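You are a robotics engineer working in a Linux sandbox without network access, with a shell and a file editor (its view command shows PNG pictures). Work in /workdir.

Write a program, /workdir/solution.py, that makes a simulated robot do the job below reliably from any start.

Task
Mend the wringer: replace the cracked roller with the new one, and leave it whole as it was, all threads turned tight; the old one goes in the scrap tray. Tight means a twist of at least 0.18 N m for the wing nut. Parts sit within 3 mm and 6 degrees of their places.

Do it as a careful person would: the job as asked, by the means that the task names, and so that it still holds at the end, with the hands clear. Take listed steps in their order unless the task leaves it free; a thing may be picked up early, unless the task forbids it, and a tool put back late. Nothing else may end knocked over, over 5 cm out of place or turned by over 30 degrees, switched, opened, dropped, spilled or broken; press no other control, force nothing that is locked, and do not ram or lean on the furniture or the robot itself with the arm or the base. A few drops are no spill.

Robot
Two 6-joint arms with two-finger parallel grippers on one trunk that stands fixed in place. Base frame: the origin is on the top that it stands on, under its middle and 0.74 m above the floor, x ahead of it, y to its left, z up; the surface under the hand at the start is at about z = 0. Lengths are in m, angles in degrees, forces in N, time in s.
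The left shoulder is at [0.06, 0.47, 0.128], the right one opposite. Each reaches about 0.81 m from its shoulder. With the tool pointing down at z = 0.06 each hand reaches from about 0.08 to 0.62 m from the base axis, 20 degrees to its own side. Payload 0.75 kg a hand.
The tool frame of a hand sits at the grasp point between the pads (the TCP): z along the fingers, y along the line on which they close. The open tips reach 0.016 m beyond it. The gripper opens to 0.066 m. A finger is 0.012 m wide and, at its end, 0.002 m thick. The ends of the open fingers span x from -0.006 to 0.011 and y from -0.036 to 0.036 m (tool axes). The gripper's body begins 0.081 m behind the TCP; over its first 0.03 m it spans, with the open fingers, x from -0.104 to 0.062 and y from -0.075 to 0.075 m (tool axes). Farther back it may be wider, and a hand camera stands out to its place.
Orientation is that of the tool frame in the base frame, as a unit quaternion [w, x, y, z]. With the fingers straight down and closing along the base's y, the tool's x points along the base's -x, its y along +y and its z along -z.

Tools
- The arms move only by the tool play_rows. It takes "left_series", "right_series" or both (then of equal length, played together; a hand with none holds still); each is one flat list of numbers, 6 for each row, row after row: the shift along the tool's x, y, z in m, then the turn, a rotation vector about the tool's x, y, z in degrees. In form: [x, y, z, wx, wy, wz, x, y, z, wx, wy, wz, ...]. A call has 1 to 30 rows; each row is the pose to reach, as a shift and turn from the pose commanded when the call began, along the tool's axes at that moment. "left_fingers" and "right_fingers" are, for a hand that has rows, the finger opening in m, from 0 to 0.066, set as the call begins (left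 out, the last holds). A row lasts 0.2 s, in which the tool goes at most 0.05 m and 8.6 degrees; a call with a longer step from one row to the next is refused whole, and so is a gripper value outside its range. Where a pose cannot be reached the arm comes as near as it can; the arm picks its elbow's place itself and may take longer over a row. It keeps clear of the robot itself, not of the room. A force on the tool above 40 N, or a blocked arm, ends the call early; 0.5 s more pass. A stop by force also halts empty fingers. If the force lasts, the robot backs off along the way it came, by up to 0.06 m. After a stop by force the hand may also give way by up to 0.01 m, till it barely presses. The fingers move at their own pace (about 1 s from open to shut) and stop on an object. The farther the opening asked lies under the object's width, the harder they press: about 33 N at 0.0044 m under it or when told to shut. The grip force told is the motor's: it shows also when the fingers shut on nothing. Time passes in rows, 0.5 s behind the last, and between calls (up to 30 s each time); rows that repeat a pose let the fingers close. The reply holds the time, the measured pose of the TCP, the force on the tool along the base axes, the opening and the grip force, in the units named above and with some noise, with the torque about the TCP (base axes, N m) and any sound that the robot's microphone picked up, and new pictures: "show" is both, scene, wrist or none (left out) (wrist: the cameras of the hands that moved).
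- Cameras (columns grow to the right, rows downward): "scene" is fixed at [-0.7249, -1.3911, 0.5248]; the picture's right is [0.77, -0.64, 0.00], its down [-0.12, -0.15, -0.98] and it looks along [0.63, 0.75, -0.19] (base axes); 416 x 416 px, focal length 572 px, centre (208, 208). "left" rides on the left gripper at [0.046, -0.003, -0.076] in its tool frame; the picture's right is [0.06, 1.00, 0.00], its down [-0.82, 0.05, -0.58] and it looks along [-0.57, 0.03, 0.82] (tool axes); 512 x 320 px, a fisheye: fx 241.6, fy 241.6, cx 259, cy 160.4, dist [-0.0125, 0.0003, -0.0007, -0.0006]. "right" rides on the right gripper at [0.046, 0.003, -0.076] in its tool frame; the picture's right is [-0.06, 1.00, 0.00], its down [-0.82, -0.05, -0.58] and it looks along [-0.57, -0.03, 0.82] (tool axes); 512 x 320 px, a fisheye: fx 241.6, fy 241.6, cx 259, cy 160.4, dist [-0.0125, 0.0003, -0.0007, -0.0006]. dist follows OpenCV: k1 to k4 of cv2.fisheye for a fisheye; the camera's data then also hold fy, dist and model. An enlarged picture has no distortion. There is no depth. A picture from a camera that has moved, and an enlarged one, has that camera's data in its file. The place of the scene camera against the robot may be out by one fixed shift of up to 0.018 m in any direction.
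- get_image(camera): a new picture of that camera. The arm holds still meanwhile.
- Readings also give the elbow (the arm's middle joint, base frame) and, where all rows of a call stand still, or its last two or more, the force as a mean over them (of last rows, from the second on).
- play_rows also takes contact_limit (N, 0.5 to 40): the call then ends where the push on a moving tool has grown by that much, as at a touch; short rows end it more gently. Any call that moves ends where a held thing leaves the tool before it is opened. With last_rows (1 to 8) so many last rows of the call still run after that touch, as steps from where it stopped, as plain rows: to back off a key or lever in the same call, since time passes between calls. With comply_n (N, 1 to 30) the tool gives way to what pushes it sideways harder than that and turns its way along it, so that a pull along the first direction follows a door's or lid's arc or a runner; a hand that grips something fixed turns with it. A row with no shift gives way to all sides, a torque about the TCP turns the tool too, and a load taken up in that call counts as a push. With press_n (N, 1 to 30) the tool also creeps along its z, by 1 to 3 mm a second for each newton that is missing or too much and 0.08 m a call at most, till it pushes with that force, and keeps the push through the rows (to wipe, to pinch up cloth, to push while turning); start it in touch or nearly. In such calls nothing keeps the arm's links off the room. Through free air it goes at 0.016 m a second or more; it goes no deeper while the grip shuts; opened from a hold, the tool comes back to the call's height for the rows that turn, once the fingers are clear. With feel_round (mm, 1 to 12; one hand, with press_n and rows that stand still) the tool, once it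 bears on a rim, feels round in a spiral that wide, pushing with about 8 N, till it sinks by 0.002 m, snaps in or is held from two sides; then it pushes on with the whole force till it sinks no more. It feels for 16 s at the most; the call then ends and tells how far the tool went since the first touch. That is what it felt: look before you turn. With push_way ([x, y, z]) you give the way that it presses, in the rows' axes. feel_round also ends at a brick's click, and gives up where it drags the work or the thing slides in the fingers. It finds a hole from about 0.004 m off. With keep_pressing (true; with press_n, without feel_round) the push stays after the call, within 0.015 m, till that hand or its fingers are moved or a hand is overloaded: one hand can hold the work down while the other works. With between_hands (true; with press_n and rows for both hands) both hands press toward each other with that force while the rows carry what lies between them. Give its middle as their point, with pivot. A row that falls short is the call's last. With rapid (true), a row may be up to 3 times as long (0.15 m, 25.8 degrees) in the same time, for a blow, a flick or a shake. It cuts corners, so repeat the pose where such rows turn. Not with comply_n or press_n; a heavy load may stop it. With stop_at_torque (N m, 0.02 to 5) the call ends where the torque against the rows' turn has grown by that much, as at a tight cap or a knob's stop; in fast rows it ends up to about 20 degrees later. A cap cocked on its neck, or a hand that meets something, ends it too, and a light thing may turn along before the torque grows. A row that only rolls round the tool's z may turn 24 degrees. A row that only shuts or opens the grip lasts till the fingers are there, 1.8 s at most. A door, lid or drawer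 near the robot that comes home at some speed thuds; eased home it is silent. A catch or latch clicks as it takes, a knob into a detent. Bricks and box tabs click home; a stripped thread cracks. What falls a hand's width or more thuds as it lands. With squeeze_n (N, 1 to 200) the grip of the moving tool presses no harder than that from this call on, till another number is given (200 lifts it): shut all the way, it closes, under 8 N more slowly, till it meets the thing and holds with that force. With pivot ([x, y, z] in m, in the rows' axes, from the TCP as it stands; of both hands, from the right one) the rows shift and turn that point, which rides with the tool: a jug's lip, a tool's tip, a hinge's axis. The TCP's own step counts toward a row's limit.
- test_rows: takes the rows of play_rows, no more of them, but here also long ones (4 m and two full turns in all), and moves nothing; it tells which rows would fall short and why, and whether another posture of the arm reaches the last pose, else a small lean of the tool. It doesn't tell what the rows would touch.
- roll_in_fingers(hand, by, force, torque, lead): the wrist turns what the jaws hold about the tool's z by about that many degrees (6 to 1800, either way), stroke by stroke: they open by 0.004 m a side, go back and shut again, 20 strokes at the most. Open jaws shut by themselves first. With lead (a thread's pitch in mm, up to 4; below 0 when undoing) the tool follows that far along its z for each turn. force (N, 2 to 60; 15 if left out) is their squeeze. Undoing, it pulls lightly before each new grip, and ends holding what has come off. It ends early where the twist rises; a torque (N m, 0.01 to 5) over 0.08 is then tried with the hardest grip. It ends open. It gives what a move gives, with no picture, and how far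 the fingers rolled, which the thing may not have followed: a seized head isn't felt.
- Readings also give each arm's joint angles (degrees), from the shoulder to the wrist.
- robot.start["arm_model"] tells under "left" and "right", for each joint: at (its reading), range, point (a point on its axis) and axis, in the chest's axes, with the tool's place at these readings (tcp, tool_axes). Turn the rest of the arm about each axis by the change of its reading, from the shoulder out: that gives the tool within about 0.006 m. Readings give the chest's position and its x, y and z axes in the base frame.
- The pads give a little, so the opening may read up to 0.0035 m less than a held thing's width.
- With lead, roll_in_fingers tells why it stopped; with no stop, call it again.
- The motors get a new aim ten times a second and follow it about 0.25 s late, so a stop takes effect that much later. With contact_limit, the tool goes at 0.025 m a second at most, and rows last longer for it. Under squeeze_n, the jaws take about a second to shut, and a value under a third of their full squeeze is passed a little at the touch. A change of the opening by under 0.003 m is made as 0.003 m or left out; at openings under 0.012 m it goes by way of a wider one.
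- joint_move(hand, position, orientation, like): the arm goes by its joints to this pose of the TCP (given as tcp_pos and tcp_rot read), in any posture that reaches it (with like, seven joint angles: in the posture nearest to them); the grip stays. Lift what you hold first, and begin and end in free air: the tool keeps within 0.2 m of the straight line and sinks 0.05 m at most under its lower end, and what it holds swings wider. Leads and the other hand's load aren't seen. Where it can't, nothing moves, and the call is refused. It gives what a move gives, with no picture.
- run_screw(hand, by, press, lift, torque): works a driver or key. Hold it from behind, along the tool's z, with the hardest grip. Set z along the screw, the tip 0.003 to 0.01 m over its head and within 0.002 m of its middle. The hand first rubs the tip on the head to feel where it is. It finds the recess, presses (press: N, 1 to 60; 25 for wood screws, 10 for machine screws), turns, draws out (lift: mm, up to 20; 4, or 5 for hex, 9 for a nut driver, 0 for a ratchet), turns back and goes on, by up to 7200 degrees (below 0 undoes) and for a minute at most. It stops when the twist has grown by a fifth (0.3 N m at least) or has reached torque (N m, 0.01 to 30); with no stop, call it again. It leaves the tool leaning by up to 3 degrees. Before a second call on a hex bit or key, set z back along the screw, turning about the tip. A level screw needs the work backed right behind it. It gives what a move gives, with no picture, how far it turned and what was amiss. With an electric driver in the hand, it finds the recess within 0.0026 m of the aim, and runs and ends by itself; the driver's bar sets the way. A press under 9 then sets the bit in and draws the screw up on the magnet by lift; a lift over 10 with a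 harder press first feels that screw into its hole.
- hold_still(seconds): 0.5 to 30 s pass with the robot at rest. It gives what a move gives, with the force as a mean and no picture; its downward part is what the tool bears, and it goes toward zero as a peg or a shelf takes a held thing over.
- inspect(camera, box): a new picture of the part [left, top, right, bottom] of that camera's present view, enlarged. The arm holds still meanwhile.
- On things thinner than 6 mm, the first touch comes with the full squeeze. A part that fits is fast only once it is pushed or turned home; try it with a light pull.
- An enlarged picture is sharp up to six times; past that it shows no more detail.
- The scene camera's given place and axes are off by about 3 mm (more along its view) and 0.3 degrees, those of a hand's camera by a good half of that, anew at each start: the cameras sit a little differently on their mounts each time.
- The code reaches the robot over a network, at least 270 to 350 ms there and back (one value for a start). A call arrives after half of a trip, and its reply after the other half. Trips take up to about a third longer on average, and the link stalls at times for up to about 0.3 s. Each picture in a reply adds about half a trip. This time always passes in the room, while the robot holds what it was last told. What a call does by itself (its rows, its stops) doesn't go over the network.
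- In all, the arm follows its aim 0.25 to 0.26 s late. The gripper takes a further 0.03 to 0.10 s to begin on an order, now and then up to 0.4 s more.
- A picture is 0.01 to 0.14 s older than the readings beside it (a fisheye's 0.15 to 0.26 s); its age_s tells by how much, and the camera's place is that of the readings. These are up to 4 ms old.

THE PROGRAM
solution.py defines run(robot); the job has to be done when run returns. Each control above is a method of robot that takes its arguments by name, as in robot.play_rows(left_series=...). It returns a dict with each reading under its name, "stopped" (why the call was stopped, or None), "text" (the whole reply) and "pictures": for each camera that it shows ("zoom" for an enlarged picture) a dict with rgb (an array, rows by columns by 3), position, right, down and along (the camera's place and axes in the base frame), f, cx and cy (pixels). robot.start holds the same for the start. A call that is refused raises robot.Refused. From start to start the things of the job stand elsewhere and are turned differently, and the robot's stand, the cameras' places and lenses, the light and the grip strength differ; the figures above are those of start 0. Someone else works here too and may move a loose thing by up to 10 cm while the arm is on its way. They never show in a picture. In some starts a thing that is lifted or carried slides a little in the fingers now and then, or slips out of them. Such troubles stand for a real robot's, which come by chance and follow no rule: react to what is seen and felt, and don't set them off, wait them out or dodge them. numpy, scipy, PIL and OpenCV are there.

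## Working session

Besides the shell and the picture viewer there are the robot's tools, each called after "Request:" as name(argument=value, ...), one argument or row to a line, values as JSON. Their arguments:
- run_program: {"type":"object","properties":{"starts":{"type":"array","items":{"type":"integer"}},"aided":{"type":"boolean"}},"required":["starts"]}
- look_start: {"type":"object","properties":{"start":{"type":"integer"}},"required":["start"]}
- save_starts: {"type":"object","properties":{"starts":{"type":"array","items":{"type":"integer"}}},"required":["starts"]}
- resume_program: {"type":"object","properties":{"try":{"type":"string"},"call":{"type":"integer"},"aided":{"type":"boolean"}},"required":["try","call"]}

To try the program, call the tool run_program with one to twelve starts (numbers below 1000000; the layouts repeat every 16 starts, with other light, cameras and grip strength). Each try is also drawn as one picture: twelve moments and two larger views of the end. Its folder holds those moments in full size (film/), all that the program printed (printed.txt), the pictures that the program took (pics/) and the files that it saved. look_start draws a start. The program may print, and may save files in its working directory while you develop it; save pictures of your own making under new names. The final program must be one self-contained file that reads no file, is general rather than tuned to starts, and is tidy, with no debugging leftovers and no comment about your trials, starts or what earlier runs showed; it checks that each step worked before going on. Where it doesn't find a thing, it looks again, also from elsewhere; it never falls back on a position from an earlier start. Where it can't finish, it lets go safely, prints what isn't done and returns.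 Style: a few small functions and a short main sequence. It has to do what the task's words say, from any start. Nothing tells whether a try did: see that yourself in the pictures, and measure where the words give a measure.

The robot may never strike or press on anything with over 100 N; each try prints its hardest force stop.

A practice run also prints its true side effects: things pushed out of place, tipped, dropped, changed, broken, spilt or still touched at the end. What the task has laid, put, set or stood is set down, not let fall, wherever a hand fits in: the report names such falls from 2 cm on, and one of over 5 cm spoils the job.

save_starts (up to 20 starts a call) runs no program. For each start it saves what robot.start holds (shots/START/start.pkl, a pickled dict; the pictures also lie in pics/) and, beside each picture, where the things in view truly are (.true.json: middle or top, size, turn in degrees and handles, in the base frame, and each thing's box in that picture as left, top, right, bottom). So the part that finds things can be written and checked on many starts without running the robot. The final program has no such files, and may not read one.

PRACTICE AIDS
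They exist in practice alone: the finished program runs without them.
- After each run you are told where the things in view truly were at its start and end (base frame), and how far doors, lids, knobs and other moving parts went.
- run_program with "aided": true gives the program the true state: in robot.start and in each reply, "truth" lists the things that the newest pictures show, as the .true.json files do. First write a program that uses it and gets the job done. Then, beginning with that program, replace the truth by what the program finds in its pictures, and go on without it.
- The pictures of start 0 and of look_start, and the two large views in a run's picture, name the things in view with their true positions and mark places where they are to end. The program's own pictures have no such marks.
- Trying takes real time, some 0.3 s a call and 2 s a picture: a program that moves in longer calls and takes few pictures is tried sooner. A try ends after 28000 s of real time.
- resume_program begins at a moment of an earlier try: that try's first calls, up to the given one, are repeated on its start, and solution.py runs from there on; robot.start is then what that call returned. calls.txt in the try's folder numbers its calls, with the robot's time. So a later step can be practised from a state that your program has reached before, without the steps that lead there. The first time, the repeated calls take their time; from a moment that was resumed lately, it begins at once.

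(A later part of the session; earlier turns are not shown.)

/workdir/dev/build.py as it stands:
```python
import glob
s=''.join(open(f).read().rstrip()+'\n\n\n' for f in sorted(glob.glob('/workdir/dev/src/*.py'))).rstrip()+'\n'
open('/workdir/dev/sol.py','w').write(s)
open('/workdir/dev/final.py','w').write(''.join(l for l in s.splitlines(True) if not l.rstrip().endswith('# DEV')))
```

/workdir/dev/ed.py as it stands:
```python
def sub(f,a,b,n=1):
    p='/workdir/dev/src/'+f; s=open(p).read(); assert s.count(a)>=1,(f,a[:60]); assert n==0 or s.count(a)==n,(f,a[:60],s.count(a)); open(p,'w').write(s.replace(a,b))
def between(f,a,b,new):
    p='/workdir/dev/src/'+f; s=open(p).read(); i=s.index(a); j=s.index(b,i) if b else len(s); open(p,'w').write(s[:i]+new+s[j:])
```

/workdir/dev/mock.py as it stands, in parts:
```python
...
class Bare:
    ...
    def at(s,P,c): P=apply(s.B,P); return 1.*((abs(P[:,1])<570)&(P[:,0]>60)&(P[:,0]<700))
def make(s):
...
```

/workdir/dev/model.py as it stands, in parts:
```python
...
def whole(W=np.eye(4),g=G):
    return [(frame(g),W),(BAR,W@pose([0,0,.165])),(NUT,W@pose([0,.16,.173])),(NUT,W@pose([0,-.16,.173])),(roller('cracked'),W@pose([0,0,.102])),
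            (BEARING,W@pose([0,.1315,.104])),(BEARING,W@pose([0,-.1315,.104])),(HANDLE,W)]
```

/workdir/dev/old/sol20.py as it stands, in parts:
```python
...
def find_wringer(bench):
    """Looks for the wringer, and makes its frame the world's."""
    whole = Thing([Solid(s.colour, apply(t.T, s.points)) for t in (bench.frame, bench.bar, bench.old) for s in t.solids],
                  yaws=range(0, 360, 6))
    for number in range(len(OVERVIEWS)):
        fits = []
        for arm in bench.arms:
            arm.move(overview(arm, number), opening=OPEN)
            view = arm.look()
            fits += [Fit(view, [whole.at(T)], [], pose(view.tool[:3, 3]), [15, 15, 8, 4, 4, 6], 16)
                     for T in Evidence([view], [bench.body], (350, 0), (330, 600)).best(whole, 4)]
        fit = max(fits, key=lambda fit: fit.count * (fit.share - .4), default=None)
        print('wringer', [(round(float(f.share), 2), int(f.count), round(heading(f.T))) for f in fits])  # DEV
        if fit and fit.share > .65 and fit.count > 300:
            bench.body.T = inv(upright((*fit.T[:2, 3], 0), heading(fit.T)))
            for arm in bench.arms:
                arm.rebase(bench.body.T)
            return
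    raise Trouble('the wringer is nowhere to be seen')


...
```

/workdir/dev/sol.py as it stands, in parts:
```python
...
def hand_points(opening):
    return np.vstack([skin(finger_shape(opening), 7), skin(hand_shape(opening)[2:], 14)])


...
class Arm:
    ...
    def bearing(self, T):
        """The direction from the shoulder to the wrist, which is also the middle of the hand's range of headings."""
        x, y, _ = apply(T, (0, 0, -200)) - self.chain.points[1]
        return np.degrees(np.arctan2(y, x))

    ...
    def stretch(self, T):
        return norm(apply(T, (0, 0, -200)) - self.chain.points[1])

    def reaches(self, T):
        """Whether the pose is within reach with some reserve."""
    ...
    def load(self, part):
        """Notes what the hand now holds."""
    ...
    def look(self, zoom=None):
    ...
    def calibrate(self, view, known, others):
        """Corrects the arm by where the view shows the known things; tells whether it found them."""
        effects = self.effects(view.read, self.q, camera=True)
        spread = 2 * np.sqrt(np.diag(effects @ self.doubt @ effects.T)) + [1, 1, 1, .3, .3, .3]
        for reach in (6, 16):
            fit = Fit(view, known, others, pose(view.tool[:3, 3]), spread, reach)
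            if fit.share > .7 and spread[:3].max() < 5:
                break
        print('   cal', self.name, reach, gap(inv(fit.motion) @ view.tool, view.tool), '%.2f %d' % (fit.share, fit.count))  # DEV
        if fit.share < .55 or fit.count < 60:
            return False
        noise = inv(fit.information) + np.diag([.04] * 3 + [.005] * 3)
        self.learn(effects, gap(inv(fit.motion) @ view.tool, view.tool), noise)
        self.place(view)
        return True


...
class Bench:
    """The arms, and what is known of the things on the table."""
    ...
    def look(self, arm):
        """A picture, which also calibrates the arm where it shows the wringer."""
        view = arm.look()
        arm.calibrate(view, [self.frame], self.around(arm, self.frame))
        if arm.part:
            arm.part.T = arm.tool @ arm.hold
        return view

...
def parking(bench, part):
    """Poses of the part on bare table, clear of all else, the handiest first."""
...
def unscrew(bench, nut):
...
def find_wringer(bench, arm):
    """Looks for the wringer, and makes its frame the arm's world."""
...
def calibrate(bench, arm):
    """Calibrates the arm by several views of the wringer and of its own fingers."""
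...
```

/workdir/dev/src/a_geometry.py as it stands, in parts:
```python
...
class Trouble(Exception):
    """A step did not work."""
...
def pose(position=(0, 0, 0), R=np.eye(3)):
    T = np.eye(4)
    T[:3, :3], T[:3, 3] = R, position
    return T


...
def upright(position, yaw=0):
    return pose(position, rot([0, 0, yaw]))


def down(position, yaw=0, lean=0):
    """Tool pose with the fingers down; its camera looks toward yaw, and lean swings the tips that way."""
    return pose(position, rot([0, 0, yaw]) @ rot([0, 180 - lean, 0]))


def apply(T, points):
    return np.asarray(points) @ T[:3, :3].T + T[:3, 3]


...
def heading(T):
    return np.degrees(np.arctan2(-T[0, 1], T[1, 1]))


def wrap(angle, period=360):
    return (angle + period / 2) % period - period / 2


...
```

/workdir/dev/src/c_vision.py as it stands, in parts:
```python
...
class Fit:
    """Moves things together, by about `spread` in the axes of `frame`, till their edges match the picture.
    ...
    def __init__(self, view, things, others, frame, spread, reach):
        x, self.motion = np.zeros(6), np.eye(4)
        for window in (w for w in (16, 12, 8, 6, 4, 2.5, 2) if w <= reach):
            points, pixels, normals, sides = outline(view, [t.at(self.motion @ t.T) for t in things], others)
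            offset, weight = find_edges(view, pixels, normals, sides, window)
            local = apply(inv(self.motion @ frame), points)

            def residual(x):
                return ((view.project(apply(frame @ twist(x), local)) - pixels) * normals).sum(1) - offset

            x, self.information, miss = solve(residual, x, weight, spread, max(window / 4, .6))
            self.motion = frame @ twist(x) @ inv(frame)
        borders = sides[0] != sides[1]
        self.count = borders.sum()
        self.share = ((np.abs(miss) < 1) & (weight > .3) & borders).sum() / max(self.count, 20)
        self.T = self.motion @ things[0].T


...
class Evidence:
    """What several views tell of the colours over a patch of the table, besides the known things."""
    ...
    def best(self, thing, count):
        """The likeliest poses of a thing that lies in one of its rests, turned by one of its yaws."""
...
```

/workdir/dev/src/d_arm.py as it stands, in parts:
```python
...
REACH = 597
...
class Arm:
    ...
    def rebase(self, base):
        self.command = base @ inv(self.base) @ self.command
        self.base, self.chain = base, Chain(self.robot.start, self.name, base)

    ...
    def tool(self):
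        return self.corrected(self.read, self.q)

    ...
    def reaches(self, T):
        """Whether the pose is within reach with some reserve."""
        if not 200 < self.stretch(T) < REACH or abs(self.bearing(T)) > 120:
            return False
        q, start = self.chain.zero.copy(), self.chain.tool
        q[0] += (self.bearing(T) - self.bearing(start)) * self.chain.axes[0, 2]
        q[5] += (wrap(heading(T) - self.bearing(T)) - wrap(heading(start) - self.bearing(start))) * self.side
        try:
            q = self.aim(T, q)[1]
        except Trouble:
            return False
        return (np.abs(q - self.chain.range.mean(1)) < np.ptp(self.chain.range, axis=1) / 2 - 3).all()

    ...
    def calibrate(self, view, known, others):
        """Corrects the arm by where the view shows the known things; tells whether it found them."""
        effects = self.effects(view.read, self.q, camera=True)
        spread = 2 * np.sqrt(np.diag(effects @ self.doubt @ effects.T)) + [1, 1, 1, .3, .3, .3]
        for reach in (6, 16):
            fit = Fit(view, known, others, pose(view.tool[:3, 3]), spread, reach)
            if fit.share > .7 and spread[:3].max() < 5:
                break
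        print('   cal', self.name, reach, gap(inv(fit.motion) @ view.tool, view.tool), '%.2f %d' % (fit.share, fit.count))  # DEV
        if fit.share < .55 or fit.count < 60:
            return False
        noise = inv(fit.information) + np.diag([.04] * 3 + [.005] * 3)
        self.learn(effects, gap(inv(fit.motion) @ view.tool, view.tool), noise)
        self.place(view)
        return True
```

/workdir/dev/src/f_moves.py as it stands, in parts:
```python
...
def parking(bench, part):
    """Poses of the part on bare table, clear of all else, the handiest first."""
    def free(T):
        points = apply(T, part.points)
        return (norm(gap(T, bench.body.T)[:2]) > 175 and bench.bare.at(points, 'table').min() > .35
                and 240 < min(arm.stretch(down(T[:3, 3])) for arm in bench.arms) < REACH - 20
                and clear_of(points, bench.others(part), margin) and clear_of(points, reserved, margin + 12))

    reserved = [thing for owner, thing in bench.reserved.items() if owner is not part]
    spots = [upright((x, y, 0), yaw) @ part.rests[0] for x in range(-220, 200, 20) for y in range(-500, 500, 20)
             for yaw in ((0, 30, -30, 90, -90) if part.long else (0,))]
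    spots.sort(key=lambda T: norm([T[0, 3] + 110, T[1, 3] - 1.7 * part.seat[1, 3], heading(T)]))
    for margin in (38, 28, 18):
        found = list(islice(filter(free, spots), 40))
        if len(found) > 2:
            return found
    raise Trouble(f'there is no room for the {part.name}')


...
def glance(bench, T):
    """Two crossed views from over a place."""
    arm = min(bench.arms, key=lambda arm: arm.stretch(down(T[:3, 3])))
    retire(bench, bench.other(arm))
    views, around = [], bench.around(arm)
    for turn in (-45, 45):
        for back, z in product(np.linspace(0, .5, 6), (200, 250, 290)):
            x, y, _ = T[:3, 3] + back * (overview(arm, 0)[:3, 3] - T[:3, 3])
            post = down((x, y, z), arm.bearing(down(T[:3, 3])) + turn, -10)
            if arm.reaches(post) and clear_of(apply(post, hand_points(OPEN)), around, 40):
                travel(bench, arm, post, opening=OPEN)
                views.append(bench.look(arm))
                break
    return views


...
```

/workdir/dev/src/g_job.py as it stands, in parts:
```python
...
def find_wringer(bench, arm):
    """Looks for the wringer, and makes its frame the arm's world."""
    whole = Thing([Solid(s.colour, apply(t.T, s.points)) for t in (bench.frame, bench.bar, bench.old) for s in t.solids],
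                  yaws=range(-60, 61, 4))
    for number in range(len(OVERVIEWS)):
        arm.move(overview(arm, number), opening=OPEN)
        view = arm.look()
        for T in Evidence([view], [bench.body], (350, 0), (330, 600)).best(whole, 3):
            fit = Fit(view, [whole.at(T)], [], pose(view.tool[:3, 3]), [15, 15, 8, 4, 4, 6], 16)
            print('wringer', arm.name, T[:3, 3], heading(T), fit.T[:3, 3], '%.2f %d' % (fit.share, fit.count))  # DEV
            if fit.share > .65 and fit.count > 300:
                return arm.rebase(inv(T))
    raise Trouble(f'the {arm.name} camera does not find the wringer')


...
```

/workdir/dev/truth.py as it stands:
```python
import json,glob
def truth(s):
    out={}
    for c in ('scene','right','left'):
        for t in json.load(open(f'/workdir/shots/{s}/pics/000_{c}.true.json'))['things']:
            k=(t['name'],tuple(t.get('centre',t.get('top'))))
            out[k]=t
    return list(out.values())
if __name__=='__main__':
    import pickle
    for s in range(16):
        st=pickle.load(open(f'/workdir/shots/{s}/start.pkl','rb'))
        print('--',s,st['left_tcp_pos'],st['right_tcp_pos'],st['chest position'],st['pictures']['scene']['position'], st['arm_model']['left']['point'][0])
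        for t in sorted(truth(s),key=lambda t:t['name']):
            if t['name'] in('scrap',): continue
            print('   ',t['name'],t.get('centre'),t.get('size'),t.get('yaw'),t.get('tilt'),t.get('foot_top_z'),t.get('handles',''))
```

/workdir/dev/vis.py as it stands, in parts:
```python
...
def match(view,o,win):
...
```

```bash
cd /workdir/dev && cat > t21.py <<'E'
# offline: per-arm wringer finding + first calibration on the logged first overview pictures
from dbg import *
import sys,io,contextlib
class Fk:
    def __init__(s,st): s.start=st
    def get_image(s,camera): return s.r
for s in sys.argv[1:]:
    L=load('/workdir/runs/020_start'+s); f=Fk(L[0]['r']); b=Bench(f); out=s
    for a in b.arms:
        i=[k for k,e in enumerate(L[:12]) if e['name']=='get_image' and e['kw']['camera']==a.name][1]
        a.reply=L[i-1]['r']; f.r=L[i]['r']; a.move=lambda *x,**k:None
        o=io.StringIO()
        with contextlib.redirect_stdout(o):
            find_wringer(b,a); a.calibrate(a.look(),[b.frame,b.bar,b.old],b.nuts+b.bearings)
        l=o.getvalue().splitlines(); out+=' | '+l[0][-9:]+' n%d'%len(l)+l[-1][7:]
    print(' '.join(out.split()))
E
python3 t21.py 16 18 19 20 22 23 25 26 27 28 30 31
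```

```text
16 | 0.73 478 n2left 16 [ 7.79 -13.91 -3. 1.72 -1.98 -2.4 ] 0.73 479 | 0.74 657 n2right 16 [-0.51 -0.09 -3.65 -1.32 -0.53 2.03] 0.75 647
18 | 0.80 393 n2left 16 [-5.24 6.88 4.65 0.18 0.02 1.17] 0.79 390 | 0.76 602 n2right 16 [ 8.59 -35.81 7.83 2.52 1.72 2.73] 0.78 583
19 | 0.81 376 n2left 16 [-0.66 -1.89 -2.99 0.25 -0.08 0.44] 0.81 374 | 0.79 612 n2right 16 [-3.3 5.35 0.01 -1.18 -1.83 0.06] 0.79 605
20 | 0.88 509 n2left 16 [-7.47 2.77 -0.05 0.42 -1.36 1.54] 0.89 505 | 0.65 609 n3right 16 [-17.79 -22.6 -1.91 0.58 -1.51 -5.49] 0.66 565
22 | 0.72 476 n2left 16 [ 2.09 9.17 4.69 -1.61 1.47 0.41] 0.72 476 | 0.75 643 n2right 16 [-2.02 6.34 0.05 -0.77 -1.37 1.54] 0.76 625
23 | 0.83 460 n2left 16 [ 6.37 -5.53 -4.33 2.12 -1.49 -2.1 ] 0.83 459 | 0.76 624 n2right 16 [ 0.52 6.89 3.61 -0.9 -0.08 0.37] 0.80 581
25 | 0.68 472 n2left 16 [-8.41 0.4 0.28 0.4 -0.53 1.66] 0.69 470 | 0.72 634 n2right 16 [ 1.97 -10.02 4.47 2.13 0.68 -1.15] 0.73 596
26 | 0.81 465 n2left 16 [ 0.57 -8.27 -0.05 1.69 -1.95 -0.86] 0.82 460 | 0.77 632 n2right 16 [-5.15 4.19 -2.34 -0.53 -2.12 0.4 ] 0.78 623
27 | 0.79 441 n2left 16 [ 9.61 32.48 4.07 -3.64 1.8 -1. ] 0.78 445 | 0.77 693 n2right 16 [-7.76 7.66 -4.27 -0.77 -2.57 0.21] 0.76 687
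28 | 0.73 526 n2left 16 [ 8.59 47.42 3.98 -6.5 3.49 0.63] 0.72 503 | 0.79 617 n2right 16 [-8.54 7.7 -2.27 -2.01 -3.9 2.02] 0.79 608
30 | 0.73 558 n2left 16 [ 0.86 22.52 4.66 -1.58 0.18 0.04] 0.74 534 | 0.76 566 n2right 16 [ 5.85 -0.04 1.98 0.08 2.33 -0.09] 0.78 547
31 | 0.80 629 n2left 16 [ 5.06 -3.06 3.74 -0.24 1.14 0.94] 0.83 596 | 0.66 473 n2right 16 [ 10.73 -40.96 6.07 1.38 2.99 0.35] 0.88 431
```

```bash
cd /workdir/dev && python3 - <<'E'
from ed import *
sub('f_moves.py',"if part.long else (0,))]","if part.long else (0, 180))]")
sub('f_moves.py',"1.7 * part.seat[1, 3], heading(T)]))","1.7 * part.seat[1, 3], wrap(heading(T), 180)]))")
sub('f_moves.py',"islice(filter(free, spots), 40)","islice(filter(free, spots), 50)")
sub('f_moves.py',"+ turn, -10)","+ turn)")
sub('c_vision.py',"(16, 12, 8, 6, 4, 2.5, 2)","(24, 18, 16, 12, 8, 6, 4, 2.5, 2)")
sub('d_arm.py',"for reach in (6, 16):","for reach in (6, 24 if spread[:3].max() > 15 else 12):")
between('g_job.py',"        for T in Evidence([view], [bench.body], (350","    raise Trouble(f'the {arm.name} camera does not find",'''        fits = [(Fit(view, [whole.at(T)], [], pose(view.tool[:3, 3]), [15, 15, 8, 4, 4, 6], 24), T)
                for T in Evidence([view], [bench.body], (350, 0), (330, 600)).best(whole, 3)]
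        for fit, T in sorted(fits, key=lambda f: -f[0].share):
            print('wringer', arm.name, T[:3, 3], heading(T), fit.T[:3, 3], '%.2f %d' % (fit.share, fit.count))  # DEV
            if fit.share > .6 and fit.count > 300:
                return arm.rebase(inv(T))
''')
E
python3 build.py; python3 t21.py 20 25 28 31 | cut -c1-170; (python3 mock.py q 0 1 2 3 4 5 6 7 > /tmp/m1.txt 2>&1 & python3 mock.py q 8 9 10 11 12 13 14 15 > /tmp/m2.txt 2>&1; wait); cat /tmp/m1.txt /tmp/m2.txt | grep -v "^!!" | cut -c1-150 | uniq -c | head -40
```

```text
20 | 0.88 509 n2left 24 [-7.47 2.77 -0.04 0.42 -1.36 1.54] 0.89 505 | 0.82 586 n2right 24 [ 2.16 -25.04 -1.52 0.7 -1.51 2.47] 0.82 580
25 | 0.69 472 n2left 24 [-8.42 0.4 0.28 0.4 -0.53 1.66] 0.68 470 | 0.72 634 n2right 24 [ 1.98 -10.04 4.45 2.13 0.68 -1.15] 0.73 596
28 | 0.73 526 n2left 24 [ 8.58 47.42 3.99 -6.5 3.49 0.63] 0.72 503 | 0.79 619 n2right 24 [-33.34 25.95 -2.34 -1.7 -4.04 -5.95] 0.77 584
31 | 0.80 629 n2left 24 [ 5.06 -3.07 3.75 -0.24 1.14 0.94] 0.83 596 | 0.88 436 n2right 24 [ 10.73 -40.96 6.07 1.38 2.99 0.35] 0.88 431
      1 ===== 0 24s robot 799 s
      1 ===== 1 22s robot 801 s
      1 ===== 2 26s robot 800 s
      1 ===== 3 25s robot 794 s
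      1 ===== 4 5s robot 100 s
     15 the left hand has nowhere to put the left wing nut
      1 Traceback (most recent call last):
      1   File "/workdir/dev/mock.py", line 49, in dry
      1   File "/workdir/dev/sol.py", line 1258, in unscrew
      1   File "/workdir/dev/sol.py", line 1342, in put_aside
      1   File "/workdir/dev/sol.py", line 1186, in bring
      1 sol.Trouble: the left wing nut could not be moved
      1 ===== 5 22s robot 792 s
      1 ===== 6 21s robot 788 s
      1 ===== 7 23s robot 801 s
      1 ===== 8 20s robot 792 s
      1 ===== 9 22s robot 797 s
      1 ===== 10 21s robot 800 s
      1 RANGE left [  58.42  -12.05  112.37  -21.02   70.42 -175.89]
      1 RANGE left [  58.42  -12.58  109.28  -20.61   73.81 -177.24]
      1 RANGE left [  58.42  -12.88  105.99  -20.28   77.17 -178.54]
      1 RANGE left [  58.42  -12.96  102.5   -20.04   80.52 -179.79]
      3 RANGE left [  58.42  -12.83   98.8   -19.87   83.87 -181.02]
      1 ===== 11 26s robot 804 s
      1 ===== 12 22s robot 799 s
      1 ===== 13 20s robot 788 s
      1 ===== 14 20s robot 790 s
      1 ===== 15 28s robot 800 s
```

```bash
cd /workdir/dev && python3 - <<'E'
from rec import load
import glob,re,collections
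C=collections.Counter(); ex={}
for d in sorted(glob.glob('/workdir/runs/0[012]*')):
    try: L=load(d,False)
    except Exception: continue
    for e in L:
        for l in (e['r'].get('text') or '').splitlines():
            if not re.match(r'^(clock|left_|right_|chest|left joints|right joints|picture|pics)',l):
                k=re.sub(r'-?[\d.]+','#',l)[:110]; C[k]+=1; ex[k]=(d[-12:],e['n'],e['r'].get('stopped') is not None,l[:260])
for k,n in C.most_common(22): print(n,ex[k])
E
cat > t22.py <<'E'
from mock import *
b=make(4); n=b.nuts[0]; arm=b.arms[0]
with contextlib.redirect_stdout(io.StringIO()):
    try: unscrew(b,n)
    except Trouble: pass
print(arm.hold.round(2))
for T in parking(b,n)[:50:5]:
    tool=T@inv(arm.hold); print(T[:3,3],heading(tool),arm.bearing(tool),arm.stretch(tool),arm.reaches(tool),apply(tool,hand_points(n.opening))[:,2].min())
E
python3 t22.py
```

```text
1340 ('/020_start31', 473, False, 'taken')
522 ('s/016_start8', 431, False, 'stops so far: 3, the hardest at 49 N')
225 ('/020_start31', 474, False, '2.84 times; it has an f, cx and cy of its own')
21 ('s/011_start8', 149, False, 'stops so far: 1')
6 ('/020_start26', 253, True, 'stopped in row 6 (right hand): the held thing left the tool; the commanded pose is now the measured one')
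5 ('/020_start30', 151, True, 'stopped in row 6 (left hand): the held thing left the tool; the commanded pose is now the measured one')
5 ('s/019_start5', 668, True, 'stopped in row 3 (left hand): the torque grew by the amount asked; the commanded pose is now the measured one')
4 ('s/016_start8', 423, True, 'stopped in row 3 (left hand): the force on the tool passed its limit at 40 N (the readings are from after the stop); the commanded pose is now the measured one')
4 ('s/019_start5', 789, True, 'stopped in row 4 (right hand): the torque grew by the amount asked; the commanded pose is now the measured one')
1 ('s/004_start1', 102, False, 'left hand out of reach, approached as far as the arm can: row 3 (row 3: the arm is stretched; short by 0.009 m and 0.0 degrees)')
1 ('s/011_start8', 123, True, 'stopped in row 6 (right hand): the arm was blocked; the commanded pose is now the measured one')
1 ('s/011_start8', 150, True, 'stopped in row 1 (right hand): the force on the tool passed its limit at 49 N (the readings are from after the stop); the commanded pose is now the measured one')
[[-0.    1.    0.   -1.  ]
 [ 1.    0.    0.   -0.  ]
 [ 0.    0.   -1.   18.68]
 [ 0.    0.    0.    1.  ]]
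[-120. -100.    0.] -89.99999999999996 -82.12492579930387 591.63424987487 True 2.6750000000000114
[-120. -120.    0.] 90.00000000000004 -82.40972716172787 613.1847075922557 False 2.6750000000000114
[-120. -140.    0.] -89.99999999999996 -82.62794700999102 630.8399841679346 False 2.6750000000000114
[-160. -140.    0.] 90.00000000000004 -86.30594692958269 628.9924368583457 False 2.6750000000000114
[-140. -160.    0.] -89.99999999999996 -84.62779005590582 648.3202030054285 False 2.6750000000000114
[ 120. -100.    0.] 90.00000000000004 -61.15174839593065 669.6263776353198 False 2.6750000000000114
[-140. -180.    0.] -89.99999999999996 -84.78989552166973 668.0442243033017 False 2.6750000000000114
[-160. -180.    0.] 90.00000000000004 -86.5288924108743 668.5203703889658 False 2.6750000000000114
[-120. -200.    0.] -89.99999999999996 -83.27303060483788 689.819603682731 False 2.6750000000000114
[-160. -200.    0.] 90.00000000000004 -86.63058055703382 688.3047912262416 False 2.6750000000000114
```

```bash
cd /workdir/dev && python3 - <<'E'
from ed import *
sub('f_moves.py',"and 240 < min(arm.stretch(down(T[:3, 3])) for arm in bench.arms) < REACH - 20","and any(200 + margin < arm.stretch(down(T[:3, 3])) < REACH - 20 for arm in arms)")
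sub('f_moves.py',"    reserved = [thing for owner","    arms = [arm for arm in bench.arms if arm.side * part.seat[1, 3] >= 0]\n    reserved = [thing for owner")
sub('d_arm.py',"axis=1) / 2 - 3).all()","axis=1) / 2 - (3, 3, 3, 3, 3, 12)).all()")
sub('g_job.py',"arm.rebase(inv(T))","arm.rebase(inv(upright(T[:3, 3], heading(fit.T))))")
E
python3 build.py; python3 t21.py 20 28 31 | cut -c1-170; (python3 mock.py v 0 1 2 3 4 5 6 7 > /tmp/m1.txt 2>&1 & python3 mock.py v 8 9 10 11 12 13 14 15 > /tmp/m2.txt 2>&1; wait); cat /tmp/m1.txt /tmp/m2.txt | grep -v "^!!\|^##\|plan" | cut -c1-150 | uniq -c | head -30; cat /tmp/m1.txt /tmp/m2.txt | awk '/=====/{printf "\n%s: ",$2;n=0} /## at/{n++; if(n<=5){sub(/## at/,"");sub(/[0-9.]+s$/,"");gsub(/  */," ");gsub(/\./,"");printf "%s",$0}}'
```

```text
20 | 0.88 509 n2left 24 [-2.83 1.53 -0.07 0.43 -1.36 0.01] 0.89 506 | 0.82 586 n2right 24 [-3.56 -1.67 -1.77 0.53 -1.52 0.02] 0.65 602
28 | 0.73 526 n2left 24 [10.01 47.56 3.96 -6.51 3.47 0.19] 0.71 507 | 0.79 619 n2right 24 [-20.01 27.75 -2.33 -1.9 -3.96 -0.08] 0.77 605
31 | 0.80 629 n2left 24 [ 6.52 -3.68 3.77 -0.23 1.14 -0. ] 0.82 602 | 0.88 436 n2right 24 [ 9.25 -41.12 6.09 1.37 2.99 -0.03] 0.87 433
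      1 ===== 0 24s robot 796 s
      1 ===== 1 23s robot 801 s
      1 ===== 2 26s robot 802 s
      1 ===== 3 25s robot 797 s
      1 ===== 4 21s robot 799 s
      1 ===== 5 22s robot 793 s
      1 ===== 6 21s robot 790 s
      1 ===== 7 23s robot 798 s
      1 ===== 8 21s robot 795 s
      1 ===== 9 24s robot 794 s
      1 ===== 10 22s robot 802 s
      1 RANGE left [  58.42  -12.05  112.37  -21.02   70.42 -175.89]
      1 RANGE left [  58.42  -12.58  109.28  -20.61   73.81 -177.24]
      1 RANGE left [  58.42  -12.88  105.99  -20.28   77.17 -178.54]
      1 RANGE left [  58.42  -12.96  102.5   -20.04   80.52 -179.79]
      3 RANGE left [  58.42  -12.83   98.8   -19.87   83.87 -181.02]
      1 ===== 11 26s robot 796 s
      1 ===== 12 21s robot 800 s
      1 ===== 13 20s robot 792 s
      1 ===== 14 21s robot 790 s
      1 ===== 15 29s robot 801 s

0:  [-140 280 0] 0  [ -20 -460 -0] 0  [-180 -60 8] 0  [-180 200 -0] 0  [ 120 -220 0] 0 
1:  [-160 320 -0] 0  [-200 -180 0] 180  [-120 -40 8] 0  [-220 300 0] 0  [-200 -100 0] 0 
2:  [-180 240 0] 0  [-120 -160 0] 0  [ 60 -440 8] -90  [-200 320 0] 0  [-180 -140 -0] 0 
3:  [-220 280 0] 0  [-120 -160 -0] 0  [ 60 -440 8] -90  [-120 80 0] 0  [-180 -140 0] 0 
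4:  [ 20 480 0] 0  [-160 -220 0] 180  [ 140 -460 8] -90  [ 80 480 -0] 0  [-120 -140 0] 0 
5:  [-160 280 -0] 0  [-200 -180 0] -180  [-120 -0 8] 0  [-200 200 0] 0  [-200 -100 0] 0 
6:  [-160 280 0] 0  [-120 -200 0] 0  [ 80 -460 8] 90  [-160 200 -0] 0  [-120 -120 0] 0 
7:  [-220 280 0] 0  [ -20 -460 0] 0  [-180 -80 8] 0  [-60 400 -0] 0  [ 120 -220 0] 0 
8:  [-120 60 0] 0  [-120 -200 0] 0  [ 80 -460 8] 90  [120 160 0] 0  [-180 -180 0] 0 
9:  [-160 280 -0] 0  [ -20 -460 0] 0  [-180 -60 8] 0  [-160 200 0] 0  [ 40 -440 0] 0 
10:  [-180 260 0] 0  [-200 -180 0] 180  [-120 -0 8] 0  [-120 240 0] 0  [-200 -100 0] 0 
11:  [-220 280 -0] 0  [-200 -120 0] 180  [-120 0 8] 0  [-80 420 -0] 0  [-200 -40 0] 0 
12:  [-60 380 0] 0  [-200 -180 -0] 180  [-120 0 8] 0  [ 0 380 0] 0  [-200 -100 0] 0 
13:  [-200 300 -0] 0  [-200 -180 0] 180  [-120 -40 8] 0  [-20 380 -0] 0  [-200 -100 0] 0 
14:  [-20 480 0] 0  [-160 -220 0] 0  [ 80 -460 8] 90  [-120 40 -0] 0  [-120 -140 0] 0 
15:  [-120 80 -0] 0  [-180 -280 0] -180  [140 360 8] 90  [ 20 440 -0] 0  [-120 -220 0] 0 
```

```bash
cd /workdir/dev && python3 - <<'E'
from ed import *
between('d_arm.py',"        for reach in (6, 24","        print('   cal'",'''        fits = []
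        for reach in (6, 12, 16, 24) if spread[:3].max() > 10 else (6, 12):
            if not fits or fits[0].share < .7 or spread[:3].max() > 5:
                fits.append(Fit(view, known, others, pose(view.tool[:3, 3]), spread, reach))
        fit = max(fits, key=lambda fit: fit.share)
''')
sub('d_arm.py',"self.name, reach, gap","self.name, len(fits), gap")
E
python3 build.py; python3 t21.py 20 28 | cut -c1-170; cp sol.py old/sol21.py
```

```text
20 | 0.88 509 n2left 4 [-2.82 1.53 -0.05 0.43 -1.36 0.01] 0.89 506 | 0.82 586 n2right 4 [-3.57 -1.65 -1.71 0.53 -1.52 0.02] 0.66 603
28 | 0.73 526 n2left 4 [10.01 47.56 3.96 -6.51 3.47 0.18] 0.71 507 | 0.79 619 n2right 4 [-20.01 27.75 -2.33 -1.9 -3.96 -0.08] 0.77 605
```

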